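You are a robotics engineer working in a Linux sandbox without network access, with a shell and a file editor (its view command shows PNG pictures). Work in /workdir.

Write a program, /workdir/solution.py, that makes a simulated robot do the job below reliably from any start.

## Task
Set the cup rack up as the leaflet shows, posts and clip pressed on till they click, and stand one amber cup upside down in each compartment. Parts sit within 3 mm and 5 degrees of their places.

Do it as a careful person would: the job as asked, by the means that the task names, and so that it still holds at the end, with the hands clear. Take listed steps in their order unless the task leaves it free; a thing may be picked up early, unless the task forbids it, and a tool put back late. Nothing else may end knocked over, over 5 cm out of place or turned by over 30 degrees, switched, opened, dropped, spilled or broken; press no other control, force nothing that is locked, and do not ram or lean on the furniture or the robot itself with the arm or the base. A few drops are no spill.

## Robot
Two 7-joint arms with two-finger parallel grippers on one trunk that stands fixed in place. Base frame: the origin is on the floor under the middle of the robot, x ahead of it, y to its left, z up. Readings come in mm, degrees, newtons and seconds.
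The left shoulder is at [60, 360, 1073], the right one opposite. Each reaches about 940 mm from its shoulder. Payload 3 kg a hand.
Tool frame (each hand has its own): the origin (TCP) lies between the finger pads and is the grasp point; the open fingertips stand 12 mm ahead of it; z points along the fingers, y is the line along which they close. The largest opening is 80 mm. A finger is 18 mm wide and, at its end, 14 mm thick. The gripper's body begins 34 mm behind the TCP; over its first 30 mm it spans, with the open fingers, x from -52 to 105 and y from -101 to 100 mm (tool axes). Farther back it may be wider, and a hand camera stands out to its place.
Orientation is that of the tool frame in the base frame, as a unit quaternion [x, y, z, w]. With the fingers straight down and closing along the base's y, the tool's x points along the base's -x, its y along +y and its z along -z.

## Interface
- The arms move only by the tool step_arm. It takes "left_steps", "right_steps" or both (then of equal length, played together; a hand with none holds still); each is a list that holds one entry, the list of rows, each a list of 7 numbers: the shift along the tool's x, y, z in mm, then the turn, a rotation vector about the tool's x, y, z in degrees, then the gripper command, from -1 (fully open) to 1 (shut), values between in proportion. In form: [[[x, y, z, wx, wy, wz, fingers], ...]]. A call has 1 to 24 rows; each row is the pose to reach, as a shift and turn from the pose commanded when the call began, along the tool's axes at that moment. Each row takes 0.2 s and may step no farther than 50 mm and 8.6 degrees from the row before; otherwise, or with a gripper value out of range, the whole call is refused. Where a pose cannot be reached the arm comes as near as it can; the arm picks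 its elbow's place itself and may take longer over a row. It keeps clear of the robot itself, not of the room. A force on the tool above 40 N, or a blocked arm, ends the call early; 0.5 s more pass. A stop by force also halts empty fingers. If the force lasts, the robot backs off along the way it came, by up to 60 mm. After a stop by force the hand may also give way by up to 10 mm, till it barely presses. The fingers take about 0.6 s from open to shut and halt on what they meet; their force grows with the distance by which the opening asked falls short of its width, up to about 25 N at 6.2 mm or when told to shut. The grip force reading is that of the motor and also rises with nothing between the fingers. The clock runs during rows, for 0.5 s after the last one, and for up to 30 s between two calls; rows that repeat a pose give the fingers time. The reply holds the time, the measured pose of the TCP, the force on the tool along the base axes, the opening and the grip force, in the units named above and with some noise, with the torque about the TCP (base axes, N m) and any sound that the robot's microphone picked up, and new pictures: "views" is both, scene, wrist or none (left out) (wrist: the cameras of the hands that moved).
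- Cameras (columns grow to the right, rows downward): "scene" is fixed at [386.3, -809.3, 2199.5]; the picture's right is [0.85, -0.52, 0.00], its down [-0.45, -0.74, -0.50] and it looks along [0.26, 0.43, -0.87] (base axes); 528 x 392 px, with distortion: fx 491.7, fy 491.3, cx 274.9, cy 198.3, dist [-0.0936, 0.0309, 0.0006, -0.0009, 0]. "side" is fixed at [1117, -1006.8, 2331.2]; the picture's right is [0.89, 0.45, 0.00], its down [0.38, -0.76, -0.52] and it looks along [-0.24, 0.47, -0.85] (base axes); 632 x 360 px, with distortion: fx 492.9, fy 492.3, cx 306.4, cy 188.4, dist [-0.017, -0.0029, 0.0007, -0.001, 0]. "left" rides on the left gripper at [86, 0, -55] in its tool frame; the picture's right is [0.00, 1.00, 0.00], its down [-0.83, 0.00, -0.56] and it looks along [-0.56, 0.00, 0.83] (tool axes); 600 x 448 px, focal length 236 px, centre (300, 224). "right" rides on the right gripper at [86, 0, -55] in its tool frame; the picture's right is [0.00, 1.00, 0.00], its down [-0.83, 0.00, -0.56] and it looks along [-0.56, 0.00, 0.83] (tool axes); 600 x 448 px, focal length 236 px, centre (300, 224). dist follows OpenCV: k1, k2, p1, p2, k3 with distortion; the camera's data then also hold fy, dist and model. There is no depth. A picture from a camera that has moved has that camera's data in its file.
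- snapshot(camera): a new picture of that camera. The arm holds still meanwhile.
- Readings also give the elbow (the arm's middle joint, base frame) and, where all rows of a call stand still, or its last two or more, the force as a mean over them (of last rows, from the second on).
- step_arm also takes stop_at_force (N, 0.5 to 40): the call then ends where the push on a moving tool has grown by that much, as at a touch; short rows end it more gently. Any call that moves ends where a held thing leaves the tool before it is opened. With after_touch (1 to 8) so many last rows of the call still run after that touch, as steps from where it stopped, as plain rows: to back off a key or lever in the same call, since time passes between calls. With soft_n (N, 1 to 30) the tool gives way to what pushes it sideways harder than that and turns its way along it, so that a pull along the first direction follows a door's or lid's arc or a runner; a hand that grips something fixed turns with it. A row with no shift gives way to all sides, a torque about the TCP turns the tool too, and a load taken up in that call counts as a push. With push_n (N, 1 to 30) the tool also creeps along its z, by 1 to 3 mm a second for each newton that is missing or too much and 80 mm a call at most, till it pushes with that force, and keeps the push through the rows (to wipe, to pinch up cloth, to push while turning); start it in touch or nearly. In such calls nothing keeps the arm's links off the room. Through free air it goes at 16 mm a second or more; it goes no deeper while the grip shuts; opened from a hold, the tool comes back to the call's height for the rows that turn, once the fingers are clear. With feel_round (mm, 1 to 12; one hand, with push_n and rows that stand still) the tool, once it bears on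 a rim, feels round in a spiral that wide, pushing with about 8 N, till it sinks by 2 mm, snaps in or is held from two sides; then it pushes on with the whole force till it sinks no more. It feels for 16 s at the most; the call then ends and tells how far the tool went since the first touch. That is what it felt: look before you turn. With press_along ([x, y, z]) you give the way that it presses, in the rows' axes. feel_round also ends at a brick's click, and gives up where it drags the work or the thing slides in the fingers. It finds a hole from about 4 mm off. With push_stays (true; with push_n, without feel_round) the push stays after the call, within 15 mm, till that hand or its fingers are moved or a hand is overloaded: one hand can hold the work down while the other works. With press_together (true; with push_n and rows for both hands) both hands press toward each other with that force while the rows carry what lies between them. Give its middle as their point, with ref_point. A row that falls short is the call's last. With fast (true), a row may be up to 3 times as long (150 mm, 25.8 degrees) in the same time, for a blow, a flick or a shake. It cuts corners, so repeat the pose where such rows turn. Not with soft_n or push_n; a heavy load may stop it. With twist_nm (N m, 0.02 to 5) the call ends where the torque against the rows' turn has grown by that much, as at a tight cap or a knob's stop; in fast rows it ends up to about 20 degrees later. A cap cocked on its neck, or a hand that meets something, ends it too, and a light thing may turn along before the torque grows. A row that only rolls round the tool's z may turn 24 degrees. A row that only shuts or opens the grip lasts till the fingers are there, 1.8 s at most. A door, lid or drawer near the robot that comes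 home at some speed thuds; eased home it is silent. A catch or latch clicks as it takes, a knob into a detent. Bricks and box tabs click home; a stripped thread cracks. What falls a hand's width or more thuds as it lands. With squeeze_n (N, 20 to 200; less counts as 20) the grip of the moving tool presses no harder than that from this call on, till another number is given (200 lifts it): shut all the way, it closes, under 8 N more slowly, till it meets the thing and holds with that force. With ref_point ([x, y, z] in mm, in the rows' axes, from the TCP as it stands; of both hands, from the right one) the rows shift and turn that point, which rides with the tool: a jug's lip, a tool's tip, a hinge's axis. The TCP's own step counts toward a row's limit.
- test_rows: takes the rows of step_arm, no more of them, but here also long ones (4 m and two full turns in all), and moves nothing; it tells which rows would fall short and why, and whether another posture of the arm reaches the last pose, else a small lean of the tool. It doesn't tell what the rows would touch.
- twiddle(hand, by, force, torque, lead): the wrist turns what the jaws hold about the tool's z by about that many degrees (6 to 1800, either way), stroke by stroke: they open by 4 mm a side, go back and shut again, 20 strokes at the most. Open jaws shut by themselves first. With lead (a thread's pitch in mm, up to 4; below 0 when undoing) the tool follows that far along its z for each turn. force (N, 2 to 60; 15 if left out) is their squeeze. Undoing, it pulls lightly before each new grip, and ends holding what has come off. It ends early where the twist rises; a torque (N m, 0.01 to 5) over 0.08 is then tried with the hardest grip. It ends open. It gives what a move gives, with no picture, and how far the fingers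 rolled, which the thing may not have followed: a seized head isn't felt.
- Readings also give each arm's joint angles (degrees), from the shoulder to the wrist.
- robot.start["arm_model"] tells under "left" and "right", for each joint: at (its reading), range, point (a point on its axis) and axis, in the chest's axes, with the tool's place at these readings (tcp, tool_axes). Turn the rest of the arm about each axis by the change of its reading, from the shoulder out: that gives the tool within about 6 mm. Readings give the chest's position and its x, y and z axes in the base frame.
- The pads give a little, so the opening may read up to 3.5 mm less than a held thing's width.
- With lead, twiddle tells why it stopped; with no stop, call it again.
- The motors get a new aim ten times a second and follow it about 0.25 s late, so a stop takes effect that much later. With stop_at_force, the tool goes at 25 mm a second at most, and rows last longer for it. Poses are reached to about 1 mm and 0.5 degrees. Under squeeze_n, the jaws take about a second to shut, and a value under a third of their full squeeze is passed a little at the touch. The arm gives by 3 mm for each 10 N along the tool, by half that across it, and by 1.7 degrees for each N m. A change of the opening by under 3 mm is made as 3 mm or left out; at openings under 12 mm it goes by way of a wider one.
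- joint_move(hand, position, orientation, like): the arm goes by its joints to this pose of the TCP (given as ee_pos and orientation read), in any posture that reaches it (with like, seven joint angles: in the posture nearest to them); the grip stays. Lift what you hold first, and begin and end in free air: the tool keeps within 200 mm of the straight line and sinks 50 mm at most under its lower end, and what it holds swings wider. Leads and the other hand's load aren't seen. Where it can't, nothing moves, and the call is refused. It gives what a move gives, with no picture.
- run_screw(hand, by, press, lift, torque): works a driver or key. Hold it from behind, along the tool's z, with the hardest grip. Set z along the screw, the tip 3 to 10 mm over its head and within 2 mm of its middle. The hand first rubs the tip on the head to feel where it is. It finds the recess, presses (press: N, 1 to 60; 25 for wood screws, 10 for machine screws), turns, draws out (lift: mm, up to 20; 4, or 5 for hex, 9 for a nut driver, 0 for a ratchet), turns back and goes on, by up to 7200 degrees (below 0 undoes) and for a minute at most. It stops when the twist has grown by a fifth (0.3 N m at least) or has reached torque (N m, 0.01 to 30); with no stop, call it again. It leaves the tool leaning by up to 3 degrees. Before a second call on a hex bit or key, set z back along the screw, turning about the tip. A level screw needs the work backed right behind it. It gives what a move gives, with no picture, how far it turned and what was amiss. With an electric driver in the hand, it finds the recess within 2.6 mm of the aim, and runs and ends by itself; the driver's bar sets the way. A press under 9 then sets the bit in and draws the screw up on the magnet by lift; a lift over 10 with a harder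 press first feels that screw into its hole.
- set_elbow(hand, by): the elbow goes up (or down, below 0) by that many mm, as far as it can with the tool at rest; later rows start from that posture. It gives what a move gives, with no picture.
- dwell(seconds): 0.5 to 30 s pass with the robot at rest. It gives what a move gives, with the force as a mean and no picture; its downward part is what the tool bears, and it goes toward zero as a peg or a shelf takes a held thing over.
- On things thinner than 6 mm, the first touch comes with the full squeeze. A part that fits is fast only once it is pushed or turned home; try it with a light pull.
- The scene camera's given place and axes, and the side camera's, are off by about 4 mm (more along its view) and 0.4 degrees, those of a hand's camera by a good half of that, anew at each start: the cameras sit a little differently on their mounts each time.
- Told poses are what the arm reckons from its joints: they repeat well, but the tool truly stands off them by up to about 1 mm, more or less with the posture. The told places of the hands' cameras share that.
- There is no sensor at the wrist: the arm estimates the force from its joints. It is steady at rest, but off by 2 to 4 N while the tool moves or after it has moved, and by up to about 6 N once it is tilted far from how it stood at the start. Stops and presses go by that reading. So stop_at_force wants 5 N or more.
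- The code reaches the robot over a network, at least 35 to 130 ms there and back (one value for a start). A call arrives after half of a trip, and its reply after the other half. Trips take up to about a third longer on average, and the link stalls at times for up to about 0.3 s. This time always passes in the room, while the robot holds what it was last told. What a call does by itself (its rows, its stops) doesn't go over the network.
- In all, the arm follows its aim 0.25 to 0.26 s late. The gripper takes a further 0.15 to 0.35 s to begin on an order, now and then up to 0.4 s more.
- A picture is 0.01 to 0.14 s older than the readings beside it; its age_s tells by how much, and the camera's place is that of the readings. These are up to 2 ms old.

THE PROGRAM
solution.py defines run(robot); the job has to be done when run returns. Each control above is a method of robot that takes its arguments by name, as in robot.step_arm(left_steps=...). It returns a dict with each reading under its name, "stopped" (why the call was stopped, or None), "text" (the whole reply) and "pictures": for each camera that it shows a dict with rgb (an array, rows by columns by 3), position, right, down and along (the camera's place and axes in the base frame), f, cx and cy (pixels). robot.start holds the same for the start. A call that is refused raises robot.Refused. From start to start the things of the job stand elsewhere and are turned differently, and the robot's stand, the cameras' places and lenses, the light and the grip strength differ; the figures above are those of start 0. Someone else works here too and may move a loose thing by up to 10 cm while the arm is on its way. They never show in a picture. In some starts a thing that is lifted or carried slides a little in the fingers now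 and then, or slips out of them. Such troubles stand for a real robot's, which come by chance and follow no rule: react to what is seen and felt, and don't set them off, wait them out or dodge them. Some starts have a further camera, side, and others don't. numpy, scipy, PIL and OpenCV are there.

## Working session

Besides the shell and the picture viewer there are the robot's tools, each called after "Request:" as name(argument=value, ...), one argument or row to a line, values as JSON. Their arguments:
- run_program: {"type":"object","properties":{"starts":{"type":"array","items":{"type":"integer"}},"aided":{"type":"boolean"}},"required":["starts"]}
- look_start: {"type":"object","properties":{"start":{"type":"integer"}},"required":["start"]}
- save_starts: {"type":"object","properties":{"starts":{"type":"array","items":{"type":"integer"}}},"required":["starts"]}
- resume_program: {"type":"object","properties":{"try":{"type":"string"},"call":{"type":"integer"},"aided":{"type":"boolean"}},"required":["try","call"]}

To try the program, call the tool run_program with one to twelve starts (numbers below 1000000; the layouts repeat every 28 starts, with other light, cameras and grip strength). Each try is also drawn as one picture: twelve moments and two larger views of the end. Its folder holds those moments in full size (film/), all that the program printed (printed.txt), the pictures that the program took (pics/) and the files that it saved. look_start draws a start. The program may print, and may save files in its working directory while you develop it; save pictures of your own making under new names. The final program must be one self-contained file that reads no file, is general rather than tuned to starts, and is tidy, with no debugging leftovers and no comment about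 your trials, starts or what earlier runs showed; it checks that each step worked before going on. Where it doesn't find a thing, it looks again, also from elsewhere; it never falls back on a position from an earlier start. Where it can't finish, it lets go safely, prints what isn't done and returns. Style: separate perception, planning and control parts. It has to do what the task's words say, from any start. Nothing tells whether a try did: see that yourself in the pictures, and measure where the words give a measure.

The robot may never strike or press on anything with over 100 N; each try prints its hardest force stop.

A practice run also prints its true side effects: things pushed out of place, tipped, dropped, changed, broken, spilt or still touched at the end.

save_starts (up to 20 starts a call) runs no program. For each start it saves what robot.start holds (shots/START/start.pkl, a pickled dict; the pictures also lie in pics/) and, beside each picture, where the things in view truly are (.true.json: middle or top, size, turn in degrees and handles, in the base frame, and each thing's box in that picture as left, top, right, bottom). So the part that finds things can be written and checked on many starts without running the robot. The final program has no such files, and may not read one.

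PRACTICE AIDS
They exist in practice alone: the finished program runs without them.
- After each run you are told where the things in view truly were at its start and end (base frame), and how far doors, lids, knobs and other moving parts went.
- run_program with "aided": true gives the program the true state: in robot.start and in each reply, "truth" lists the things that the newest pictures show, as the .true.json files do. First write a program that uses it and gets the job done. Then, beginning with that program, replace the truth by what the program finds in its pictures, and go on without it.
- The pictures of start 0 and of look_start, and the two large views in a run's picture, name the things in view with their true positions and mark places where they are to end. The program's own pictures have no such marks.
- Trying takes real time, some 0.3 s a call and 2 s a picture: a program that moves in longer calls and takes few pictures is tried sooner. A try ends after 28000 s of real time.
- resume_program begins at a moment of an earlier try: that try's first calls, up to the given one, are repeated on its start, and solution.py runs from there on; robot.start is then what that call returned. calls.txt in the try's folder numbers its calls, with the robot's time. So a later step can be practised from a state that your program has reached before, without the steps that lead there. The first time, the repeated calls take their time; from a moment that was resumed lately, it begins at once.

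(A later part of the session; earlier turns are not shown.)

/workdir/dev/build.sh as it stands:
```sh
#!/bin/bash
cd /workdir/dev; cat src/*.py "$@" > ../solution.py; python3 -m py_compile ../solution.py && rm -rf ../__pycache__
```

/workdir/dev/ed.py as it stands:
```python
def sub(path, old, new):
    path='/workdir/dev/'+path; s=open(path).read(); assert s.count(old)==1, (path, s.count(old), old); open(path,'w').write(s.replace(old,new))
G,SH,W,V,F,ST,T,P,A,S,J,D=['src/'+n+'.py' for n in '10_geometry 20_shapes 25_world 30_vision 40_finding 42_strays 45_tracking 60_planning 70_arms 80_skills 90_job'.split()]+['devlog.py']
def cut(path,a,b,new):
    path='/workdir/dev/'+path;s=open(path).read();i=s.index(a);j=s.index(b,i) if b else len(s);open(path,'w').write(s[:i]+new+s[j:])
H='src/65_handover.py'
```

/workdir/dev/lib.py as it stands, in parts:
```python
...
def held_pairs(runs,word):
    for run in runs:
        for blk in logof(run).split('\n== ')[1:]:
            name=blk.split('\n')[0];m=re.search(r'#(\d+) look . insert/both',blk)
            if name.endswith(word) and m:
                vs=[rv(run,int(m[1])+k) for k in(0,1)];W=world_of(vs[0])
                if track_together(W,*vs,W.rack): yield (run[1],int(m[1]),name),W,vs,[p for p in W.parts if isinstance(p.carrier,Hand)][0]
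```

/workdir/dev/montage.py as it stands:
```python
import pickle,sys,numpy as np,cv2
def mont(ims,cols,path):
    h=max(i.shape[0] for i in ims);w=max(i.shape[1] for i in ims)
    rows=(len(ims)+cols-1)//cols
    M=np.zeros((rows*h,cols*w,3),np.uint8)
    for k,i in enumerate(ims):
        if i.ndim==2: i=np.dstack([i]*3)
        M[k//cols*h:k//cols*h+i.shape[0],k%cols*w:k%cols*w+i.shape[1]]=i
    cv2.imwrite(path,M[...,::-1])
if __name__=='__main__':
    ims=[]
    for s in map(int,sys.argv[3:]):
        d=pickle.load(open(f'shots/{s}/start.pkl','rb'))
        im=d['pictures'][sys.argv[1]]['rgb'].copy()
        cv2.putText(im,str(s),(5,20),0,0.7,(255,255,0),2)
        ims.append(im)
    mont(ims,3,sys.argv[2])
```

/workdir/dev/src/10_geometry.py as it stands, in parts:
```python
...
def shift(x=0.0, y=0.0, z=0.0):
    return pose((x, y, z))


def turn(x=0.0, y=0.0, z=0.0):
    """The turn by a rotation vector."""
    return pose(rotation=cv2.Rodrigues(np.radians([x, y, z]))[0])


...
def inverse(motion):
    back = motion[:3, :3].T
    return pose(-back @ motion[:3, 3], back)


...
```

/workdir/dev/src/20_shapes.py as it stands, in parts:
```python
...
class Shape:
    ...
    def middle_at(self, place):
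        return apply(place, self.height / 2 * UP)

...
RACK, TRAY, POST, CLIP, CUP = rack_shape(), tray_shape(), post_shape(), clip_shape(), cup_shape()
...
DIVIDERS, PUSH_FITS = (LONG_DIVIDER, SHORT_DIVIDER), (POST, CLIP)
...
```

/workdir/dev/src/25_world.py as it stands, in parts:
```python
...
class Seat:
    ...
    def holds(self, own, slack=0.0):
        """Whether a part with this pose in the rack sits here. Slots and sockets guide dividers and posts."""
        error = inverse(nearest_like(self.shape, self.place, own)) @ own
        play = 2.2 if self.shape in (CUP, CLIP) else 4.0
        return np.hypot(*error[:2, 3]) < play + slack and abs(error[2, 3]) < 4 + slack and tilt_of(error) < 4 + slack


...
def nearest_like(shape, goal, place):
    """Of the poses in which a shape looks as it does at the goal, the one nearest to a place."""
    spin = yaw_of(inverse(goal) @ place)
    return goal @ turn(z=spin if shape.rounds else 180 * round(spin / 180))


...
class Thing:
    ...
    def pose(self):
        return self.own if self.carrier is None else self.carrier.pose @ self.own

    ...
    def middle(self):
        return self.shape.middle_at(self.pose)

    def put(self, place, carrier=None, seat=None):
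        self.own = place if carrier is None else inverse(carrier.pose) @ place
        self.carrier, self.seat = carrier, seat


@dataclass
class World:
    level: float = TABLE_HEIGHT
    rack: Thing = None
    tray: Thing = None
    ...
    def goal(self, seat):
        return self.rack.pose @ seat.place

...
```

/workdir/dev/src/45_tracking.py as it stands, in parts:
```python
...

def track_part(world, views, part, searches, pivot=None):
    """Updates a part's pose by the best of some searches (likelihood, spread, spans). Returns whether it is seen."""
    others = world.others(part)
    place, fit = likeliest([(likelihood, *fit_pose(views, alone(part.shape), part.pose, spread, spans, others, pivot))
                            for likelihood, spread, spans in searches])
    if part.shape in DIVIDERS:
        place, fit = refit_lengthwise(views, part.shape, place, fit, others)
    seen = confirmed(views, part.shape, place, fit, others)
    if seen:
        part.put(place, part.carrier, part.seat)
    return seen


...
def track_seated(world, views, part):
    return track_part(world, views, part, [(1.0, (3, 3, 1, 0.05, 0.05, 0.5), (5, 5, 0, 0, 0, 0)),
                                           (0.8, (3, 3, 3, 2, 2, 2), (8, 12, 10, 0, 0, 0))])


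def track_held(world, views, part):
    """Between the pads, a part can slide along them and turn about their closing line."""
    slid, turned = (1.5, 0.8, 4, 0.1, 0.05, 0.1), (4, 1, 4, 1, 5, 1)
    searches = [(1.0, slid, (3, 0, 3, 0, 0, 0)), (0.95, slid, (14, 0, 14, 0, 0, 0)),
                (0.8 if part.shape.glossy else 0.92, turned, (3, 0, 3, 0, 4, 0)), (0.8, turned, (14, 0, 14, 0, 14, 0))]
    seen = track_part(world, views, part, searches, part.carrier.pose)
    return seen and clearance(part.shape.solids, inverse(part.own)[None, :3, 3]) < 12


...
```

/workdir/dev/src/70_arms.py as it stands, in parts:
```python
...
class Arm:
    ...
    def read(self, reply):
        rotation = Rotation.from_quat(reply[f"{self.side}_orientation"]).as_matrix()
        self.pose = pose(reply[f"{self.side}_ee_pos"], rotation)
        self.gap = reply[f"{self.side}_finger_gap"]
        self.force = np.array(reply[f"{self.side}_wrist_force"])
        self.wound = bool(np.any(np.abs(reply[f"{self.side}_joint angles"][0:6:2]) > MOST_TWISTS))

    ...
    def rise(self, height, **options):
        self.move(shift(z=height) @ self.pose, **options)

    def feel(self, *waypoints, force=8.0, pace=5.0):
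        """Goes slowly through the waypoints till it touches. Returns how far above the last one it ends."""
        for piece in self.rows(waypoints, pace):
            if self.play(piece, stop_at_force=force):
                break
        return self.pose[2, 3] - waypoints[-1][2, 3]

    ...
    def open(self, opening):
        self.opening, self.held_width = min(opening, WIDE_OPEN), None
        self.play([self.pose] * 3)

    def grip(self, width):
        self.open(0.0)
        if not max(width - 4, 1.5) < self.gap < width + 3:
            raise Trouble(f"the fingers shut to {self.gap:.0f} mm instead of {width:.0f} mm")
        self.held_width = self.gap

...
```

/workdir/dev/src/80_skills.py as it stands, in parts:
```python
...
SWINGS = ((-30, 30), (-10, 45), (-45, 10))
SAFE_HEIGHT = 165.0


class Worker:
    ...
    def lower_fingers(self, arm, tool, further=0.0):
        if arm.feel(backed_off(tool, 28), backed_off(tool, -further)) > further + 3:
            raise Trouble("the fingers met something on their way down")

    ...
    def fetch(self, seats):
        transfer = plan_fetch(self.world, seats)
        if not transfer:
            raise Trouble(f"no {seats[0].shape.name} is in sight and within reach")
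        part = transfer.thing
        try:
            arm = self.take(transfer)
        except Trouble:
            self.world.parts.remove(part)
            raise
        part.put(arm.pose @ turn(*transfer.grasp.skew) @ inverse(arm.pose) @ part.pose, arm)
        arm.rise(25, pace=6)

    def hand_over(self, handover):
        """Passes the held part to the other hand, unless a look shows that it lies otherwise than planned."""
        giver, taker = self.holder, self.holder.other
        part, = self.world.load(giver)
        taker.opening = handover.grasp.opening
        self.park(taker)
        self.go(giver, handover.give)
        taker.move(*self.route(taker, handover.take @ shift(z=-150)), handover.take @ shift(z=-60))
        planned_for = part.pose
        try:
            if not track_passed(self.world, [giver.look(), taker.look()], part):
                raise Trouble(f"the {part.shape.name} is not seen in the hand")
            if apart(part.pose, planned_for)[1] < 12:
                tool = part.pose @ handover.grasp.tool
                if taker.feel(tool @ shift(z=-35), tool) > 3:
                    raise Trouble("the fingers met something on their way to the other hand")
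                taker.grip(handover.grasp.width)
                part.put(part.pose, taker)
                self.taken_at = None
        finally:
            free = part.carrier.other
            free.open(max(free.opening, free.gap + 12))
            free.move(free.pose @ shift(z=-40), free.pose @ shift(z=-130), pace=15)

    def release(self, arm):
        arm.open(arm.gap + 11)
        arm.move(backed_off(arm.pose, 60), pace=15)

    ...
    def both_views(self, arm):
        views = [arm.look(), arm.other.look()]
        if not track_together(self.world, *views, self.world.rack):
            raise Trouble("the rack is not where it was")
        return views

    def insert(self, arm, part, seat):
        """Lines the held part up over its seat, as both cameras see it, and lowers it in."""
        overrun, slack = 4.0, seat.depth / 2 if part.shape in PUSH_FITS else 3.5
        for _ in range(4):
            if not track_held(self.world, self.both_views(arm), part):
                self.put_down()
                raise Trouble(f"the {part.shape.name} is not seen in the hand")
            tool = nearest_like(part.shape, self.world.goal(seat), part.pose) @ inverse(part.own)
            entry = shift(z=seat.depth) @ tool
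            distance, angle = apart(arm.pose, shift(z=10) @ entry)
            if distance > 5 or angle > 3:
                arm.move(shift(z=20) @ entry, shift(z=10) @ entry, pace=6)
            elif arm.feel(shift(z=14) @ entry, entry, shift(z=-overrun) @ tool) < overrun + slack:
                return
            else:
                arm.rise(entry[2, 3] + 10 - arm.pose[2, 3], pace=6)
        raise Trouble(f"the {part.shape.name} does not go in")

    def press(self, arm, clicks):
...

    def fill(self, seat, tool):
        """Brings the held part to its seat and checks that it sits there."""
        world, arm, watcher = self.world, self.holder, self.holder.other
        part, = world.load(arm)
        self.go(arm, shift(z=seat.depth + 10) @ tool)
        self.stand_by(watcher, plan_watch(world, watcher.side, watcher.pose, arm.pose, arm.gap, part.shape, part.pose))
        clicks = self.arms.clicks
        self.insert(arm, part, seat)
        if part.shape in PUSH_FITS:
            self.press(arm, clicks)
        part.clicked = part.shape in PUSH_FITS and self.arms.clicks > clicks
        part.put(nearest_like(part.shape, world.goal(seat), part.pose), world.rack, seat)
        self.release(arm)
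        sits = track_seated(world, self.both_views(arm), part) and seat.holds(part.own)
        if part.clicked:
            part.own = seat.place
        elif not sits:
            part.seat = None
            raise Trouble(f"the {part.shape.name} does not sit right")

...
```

```bash
cd /workdir/dev; cat > x.py <<'E'
from lib import *
fl=lambda s:np.array(s.split(),float)
R=[]
for f in glob.glob('/workdir/runs/01[16]_*/log.txt'):
    for blk in open(f).read().split('\n== ')[1:]:
        name=blk.split('\n')[0]
        if not name.endswith('cup') or 'insert/feel R' not in blk: continue
        ds=np.array([fl(d) for d in re.findall(r'ok cup \[.*?\] \S+ d \[(.*?)\] s',blk.split('insert/feel')[0])])
        e=re.findall(r'(?:sits|OFF) .*? cup \[(.*?)\]',blk)
        if e: R.append([*ds.sum(0)[[0,1,2,4]],len(ds),*fl(e[0])[:2]])
R=np.array(R);print(len(R));print('dx dy dz ry n ex ey',R.mean(0),R.std(0))
G=R[(abs(R[:,3])<.3)&(abs(R[:,2])<3)];print(len(G))
for k in(5,6):
    A=np.c_[G[:,[0,1]],np.ones(len(G))];c=np.linalg.lstsq(A,G[:,k],rcond=None)[0];print(c,(G[:,k]-A@c).std())
print(np.percentile(np.hypot(R[:,5],R[:,6]),[50,90,97,100]));print(R[~((abs(R[:,3])<.3)&(abs(R[:,2])<3))].round(1).tolist())
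E
python3 x.py; grep -A9 "^== far left cup" ../runs/016_start44/log.txt | tail -12 | cut -c1-120
```

```text
196
dx dy dz ry n ex ey [-0.12 -0.14 -0.74 -0.03  1.48 -0.01 -0.01] [1.01 0.63 0.93 0.27 0.54 0.69 0.72]
189
[ 0.26 -0.11  0.05] 0.6051582980128987
[0.06 0.07 0.03] 0.6783336295887487
[0.6  1.37 2.55 4.21]
[[5.5, -1.6, -4.0, 0.0, 3.0, 0.0, 0.5], [1.2, 0.0, 3.9, 0.0, 1.0, 0.4, -0.8], [-1.0, 0.8, 3.2, 0.0, 2.0, 0.2, 0.4], [0.5, -0.5, -1.1, -0.7, 2.0, -0.1, 0.2], [0.0, -1.6, -0.6, -0.7, 2.0, 0.9, -0.0], [1.4, -0.9, -0.9, -3.1, 3.0, -2.3, -3.5], [4.4, 0.6, -2.8, -2.0, 2.0, -2.9, -0.3]]
== far left cup
#200 t381 w521 attempt/go R [771.8 -42.9 893.7] g 47.1 F [ 1.5 -0.8 -0.6] j 23 55 1  
#201 t384 w524 stand_by/go L [712.5 167.9 985.4] g 80.0 F [ 1.7  0.  -0.3] j 5 22 7  
#202 look R insert/both_views
#203 look L insert/both_views
    ok rack [ 697.6 -125.9  740.3] -0.1 d [ 0.7  2.   0.1 -0.   0.1  0.6] s 0.55 932 c 1.0 0.33
    ok rack [ 694.5 -126.5  739. ] -0.8 d [-2.4  1.4 -1.2  0.4  0.  -0. ] s 0.38 1601 c 0.9 0.62
    ok cup [771.5 -43.1 813. ] -1.1 d [-0.  -0.2 -1.3  0.   0.  -0. ] s 0.32 234 c 0.9 1.0
#204 t390 w533 insert/feel R [771.7 -39.  827.2] g 47.1 F [ 1.2 -2.6  5.1] j 23 61 1  
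#205 t391 w535 release/open R [771.7 -39.  827.2] g 58.1 F [ 1.9 -1.5 -0.4] j 23 61 1  
```

```bash
cd /workdir/dev; sed -n '/OFF far middle/,/^== far right cup/p' ../runs/016_start59/log.txt | grep -i "^==\|cup \[ 7[67][0-9.]* *-12\|sits\|feel" | cut -c1-125; sed -n '/^== the last check/,$p' ../runs/016_start59/log.txt | grep "cup \[\|ok rack" | cut -c1-110
```

```text
== looking again
    ok cup [ 769.3 -125.4  745.8] 0.3 d [ 0.4  0.2 -0.3 -0.   0.  -0. ] s 0.28 263 c 0.89 1.0
    ok cup [ 768.7 -127.   746. ] 0.3 d [-0.6 -1.6  0.2  0.  -0.   0. ] s 0.24 129 c 0.9 0.81
    ok cup [ 768.3 -126.8  746.1] 0.3 d [-0.4  0.2  0.1  0.   0.  -0. ] s 0.33 103 c 0.95 0.97
    ok cup [ 769.  -125.8  745.9] 0.4 d [ 0.6  1.2 -0.1  0.  -0.  -0. ] s 0.48 138 c 0.65 1.0
#236 t463 w605 lower_fingers/feel R [ 769.1 -126.1  828.6] g 62.0 F [-0.4  0.9 -0.2] j 15 52 3  
== far middle cup
    ok cup [ 772.8 -123.3  812.7] -14.5 d [-1.8  0.1  0.8 -0.  -0.   0. ] s 0.27 234 c 0.9 1.0
#243 t479 w626 insert/feel R [ 768.7 -124.9  828.5] g 47.0 F [-1.1 -1.   5.6] j 17 52 1  
    ok cup [ 769.  -125.2  745.7] -14.4 d [-1.5 -1.4 -0.6 -0.   0.   0. ] s 0.39 240 c 0.86 1.0
    sits far middle cup [-1.8 -1.  -0.6] [-0.  0.  0.]
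#250 t490 w638 lower_fingers/feel R [ 773.5 -417.1  832. ] g 62.0 F [ 0.6  0.9 -0.1] j 2 46 -9  
== far right cup
    ok rack [ 697.  -124.6  740.5] -0.1 d [ 0. -0. -0. -0. -0. -0.] s 0.35 5622 c 0.91 0.69
    ok cup [696.1 -39.9 745.9] 60.0 d [-0.9 -0.1  0.1 -0.   0.  -0. ] s 0.26 272 c 0.65 1.0
    sits middle left cup [-1.1 -1.6 -0.7] [-0.  0.  0.]
    ok cup [ 624.1 -123.8  745.4] 45.2 d [ 0.8 -0.1 -0.2  0.  -0.   0. ] s 0.31 292 c 0.68 1.0
    sits near middle cup [ 0.1  0.6 -1. ] [ 0. -0.  0.]
    ok cup [ 770.9 -212.1  746. ] 30.3 d [ 0.1 -0.7 -0.   0.   0.   0. ] s 0.33 227 c 0.93 1.0
    sits far right cup [ 0.9 -1.  -0.5] [-0.  0.  0.]
    ok cup [ 768.4 -126.2  745.9] -14.6 d [ 0.2 -0.4 -0.  -0.   0.   0. ] s 0.28 242 c 0.82 1.0
    sits far middle cup [-1.7 -1.4 -0.7] [-0.  0.  0.]
    ok cup [ 698.1 -211.3  745.6] -15.1 d [ 1.2  0.2 -0.2  0.   0.   0. ] s 0.24 260 c 0.85 1.0
    sits middle right cup [ 1.2 -0.3 -0.7] [ 0.  0. -0.]
    ok cup [ 624.5 -211.7  745.6] 29.9 d [-0.1 -0.6 -0.   0.   0.   0. ] s 0.24 285 c 0.69 1.0
    sits near right cup [ 0.7 -0.8 -0.8] [ 0. -0.  0.]
    ok cup [624.4 -37.8 745.8] 29.8 d [-0.   0.  -0.1 -0.   0.  -0. ] s 0.3 298 c 0.75 1.0
    sits near left cup [ 0.3  0.2 -0.8] [-0.  0.  0.]
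    ok cup [ 698.6 -124.   746.2] 45.3 d [ 1.  -0.3  0.   0.   0.   0. ] s 0.26 282 c 0.75 1.0
    sits middle middle cup [ 1.5  0.6 -0.3] [ 0. -0.  0.]
    ok cup [770.5 -37.2 745.9] -0.3 d [-0.2  0.5  0.  -0.   0.   0. ] s 0.25 251 c 0.91 0.97
    sits far left cup [ 0.2  1.2 -0.7] [-0. -0. -0.]
    ok rack [ 696.5 -124.1  740.3] 0.1 d [-0.6  0.5  0.2 -0.1  0.1  0.2] s 0.47 1432 c 0.98 0.38
    ok rack [ 796.1 -124.2  740.5] -0.2 d [-0.6  0.3  0.4 -0.  -0.  -0.3] s 0.47 1718 c 0.94 0.41
```

```bash
cd /workdir/dev; for f in ../runs/01[16]_*/log.txt; do awk -v f=${f:8:11} '/^== /{n=$0} /insert\/rise/{c[n]++} END{for(k in c) printf "%s %s %d; ", f,k,c[k]}' $f; done; echo; cat > e1.py <<'E'
from ed import *
sub(T,'''def track_part(world, views, part, searches, pivot=None):''','''def track_part(world, views, part, searches, pivot=None, lengthwise=False):''')
sub(T,'''    if part.shape in DIVIDERS:
        place, fit = refit''','''    if lengthwise:
        place, fit = refit''')
sub(T,'''    searches = [(1.0, slid, (3, 0, 3, 0, 0, 0)), (0.95, slid, (14, 0, 14, 0, 0, 0)),
                (0.8 if part.shape.glossy else 0.92, turned, (3, 0, 3, 0, 4, 0)), (0.8, turned, (14, 0, 14, 0, 14, 0))]
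    seen = track_part(world, views, part, searches, part.carrier.pose)
''','''    searches = [(1.0, slid, (3, 1.5, 3, 0, 0, 0)), (0.95, slid, (14, 0, 14, 0, 0, 0)),
                (0.8 if part.shape.glossy else 0.92, turned, (3, 1.5, 3, 0, 4, 0)), (0.8, turned, (14, 0, 14, 0, 14, 0))]
    seen = track_part(world, views, part, searches, part.carrier.pose, lengthwise=part.shape in DIVIDERS)
''')
sub(W,'''        self.carrier, self.seat = carrier, seat
''','''        self.carrier, self.seat = carrier, seat

    def put_in_hand(self, place, hand):
        """The fingers bring what they shut on to their middle."""
        self.put(place, hand)
        self.own = shift(y=-self.shape.middle_at(self.own)[1]) @ self.own
''')
sub(S,'part.put(arm.pose @ turn(*transfer.grasp.skew)','part.put_in_hand(arm.pose @ turn(*transfer.grasp.skew)')
sub(S,'part.put(part.pose, taker)','part.put_in_hand(part.pose, taker)')
sub(S,'''SAFE_HEIGHT = 165.0
''','''PROBES = ((0, 0), (0, 0), (1.3, 0), (-1.3, 0), (0, 1.3), (0, -1.3), (0, 0))
SAFE_HEIGHT = 165.0
''')
sub(S,'''        """Lines the held part up over its seat, as both cameras see it, and lowers it in."""
        overrun, slack = 4.0, seat.depth / 2 if part.shape in PUSH_FITS else 3.5
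        for _ in range(4):
''','''        """Lines the held part up over its seat, as both cameras see it, and lowers it in, if need be a little aside."""
        overrun, slack, misses = 4.0, seat.depth / 2 if part.shape in PUSH_FITS else 3.5, 0
        for _ in PROBES:
''')
sub(S,'''            tool = nearest_like(part.shape, self.world.goal(seat), part.pose) @ inverse(part.own)
''','''            goal = self.world.goal(seat) @ shift(*PROBES[misses])
            tool = nearest_like(part.shape, goal, part.pose) @ inverse(part.own)
''')
sub(S,'''                arm.rise(entry[2, 3] + 10 - arm.pose[2, 3], pace=6)
''','''                arm.rise(entry[2, 3] + 10 - arm.pose[2, 3], pace=6)
                misses += 1
''')
sub(S,'''    def fill(self, seat, tool):''','''    def let_go(self, arm, part, seat):
        """Leaves a part in its seat. Returns whether it is seen afterwards."""
        part.put(nearest_like(part.shape, self.world.goal(seat), part.pose), self.world.rack, seat)
        self.release(arm)
        return track_seated(self.world, self.both_views(arm), part)

    def centre(self, arm, cup, grasp):
        """Takes a cup again and moves it to the middle of its compartment."""
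        way = (self.world.goal(cup.seat) - cup.pose)[:2, 3]
        self.lower_fingers(arm, cup.pose @ grasp)
        arm.grip(cup.shape.width)
        arm.feel(shift(z=3) @ arm.pose, shift(*way, 3) @ arm.pose, shift(*way, -1) @ arm.pose, pace=2)

    def fill(self, seat, tool):''')
sub(S,'''        part.put(nearest_like(part.shape, world.goal(seat), part.pose), world.rack, seat)
        self.release(arm)
        sits = track_seated(world, self.both_views(arm), part) and seat.holds(part.own)
        if part.clicked:
            part.own = seat.place
        elif not sits:
''','''        grasp = inverse(part.own)
        seen = self.let_go(arm, part, seat)
        if seen and part.shape is CUP and seat.holds(part.own, slack=3) and not seat.holds(part.own, slack=-0.5):
            self.centre(arm, part, grasp)
            seen = self.let_go(arm, part, seat)
        if part.clicked:
            part.own = seat.place
        elif not (seen and seat.holds(part.own)):
''')
E
python3 e1.py; cat > x.py <<'E'
from lib import *
import lib
_c=confirmed
def cf(*a): lib.last=a[3];return _c(*a)
lib.confirmed=cf
for word in('clip','near left post'):
  for tag,W,vs,p in held_pairs([(16,s) for s in(42,43,44,45,56,57,58,59,60,61,62,63)],word):
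    if tag[0]==42 and tag[1]>210: continue
    p.put_in_hand(p.pose,p.carrier);o=p.own;track_held(W,vs,p);print(tag[0],(p.shape.middle_at(p.own)-p.shape.middle_at(o)).round(1),round(lib.last.support,2),end=' | ')
  print()
E
python3 x.py; ./build.sh devlog.py; python3 mock.py 0 2>&1 | tail -2
```

```text
011_start3/ == far left post 5; 016_start42 == clip 23; 016_start42 == far left post 2; 016_start43 == left short divider 3; 016_start57 == near long divider 1; 016_start60 == near left post 1; 016_start60 == near right post 1; 
42 [ 1.4  1.2 -2.4] 0.4 | 42 [ 0.5 -1.5 -0.2] 0.23 | 43 [ 1.6  0.6 -2. ] 0.44 | 44 [ 1.3  0.8 -2.1] 0.41 | 45 [ 1.4  0.5 -1.2] 0.48 | 56 [ 1.7  0.5 -2.1] 0.43 | 57 [-0.4  0.3  0.2] 0.45 | 58 [ 1.8  0.5 -1.8] 0.48 | 59 [ 1.   0.6 -1.6] 0.45 | 60 [ 1.7 -0.1 -1. ] 0.43 | 61 [ 0.3  0.2 -0.4] 0.44 | 62 [ 1.  -0.2 -1.6] 0.39 | 63 [ 1.1  0.3 -2.4] 0.4 | 
42 [ 0.2  0.  -1.9] 0.35 | 43 [ 1.   0.4 -1.7] 0.42 | 44 [ 1.6  0.  -1.4] 0.35 | 45 [ 0.8 -0.  -1.2] 0.31 | 56 [ 1.1 -0.3 -1.8] 0.38 | 57 [ 1.3  0.2 -1.3] 0.29 | 58 [ 1.4 -0.  -1.3] 0.37 | 59 [ 1.  -0.1 -1.4] 0.4 | 60 [ 0.5  0.2 -1.2] 0.37 | 61 [ 1.  -0.2 -1.5] 0.43 | 62 [ 0.7 -0.2 -1.9] 0.35 | 63 [ 0.1  0.2 -1.3] 0.42 | 
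The rack is set up and filled.
0 t 508 201 100 spare 16.2  cpu 6 R1 L-1 R12 L1 L9 L7 L8 R2 L5 L0 L3 L1 R2 R1 R1 R1 R1 R1 R4 R4 R4
```

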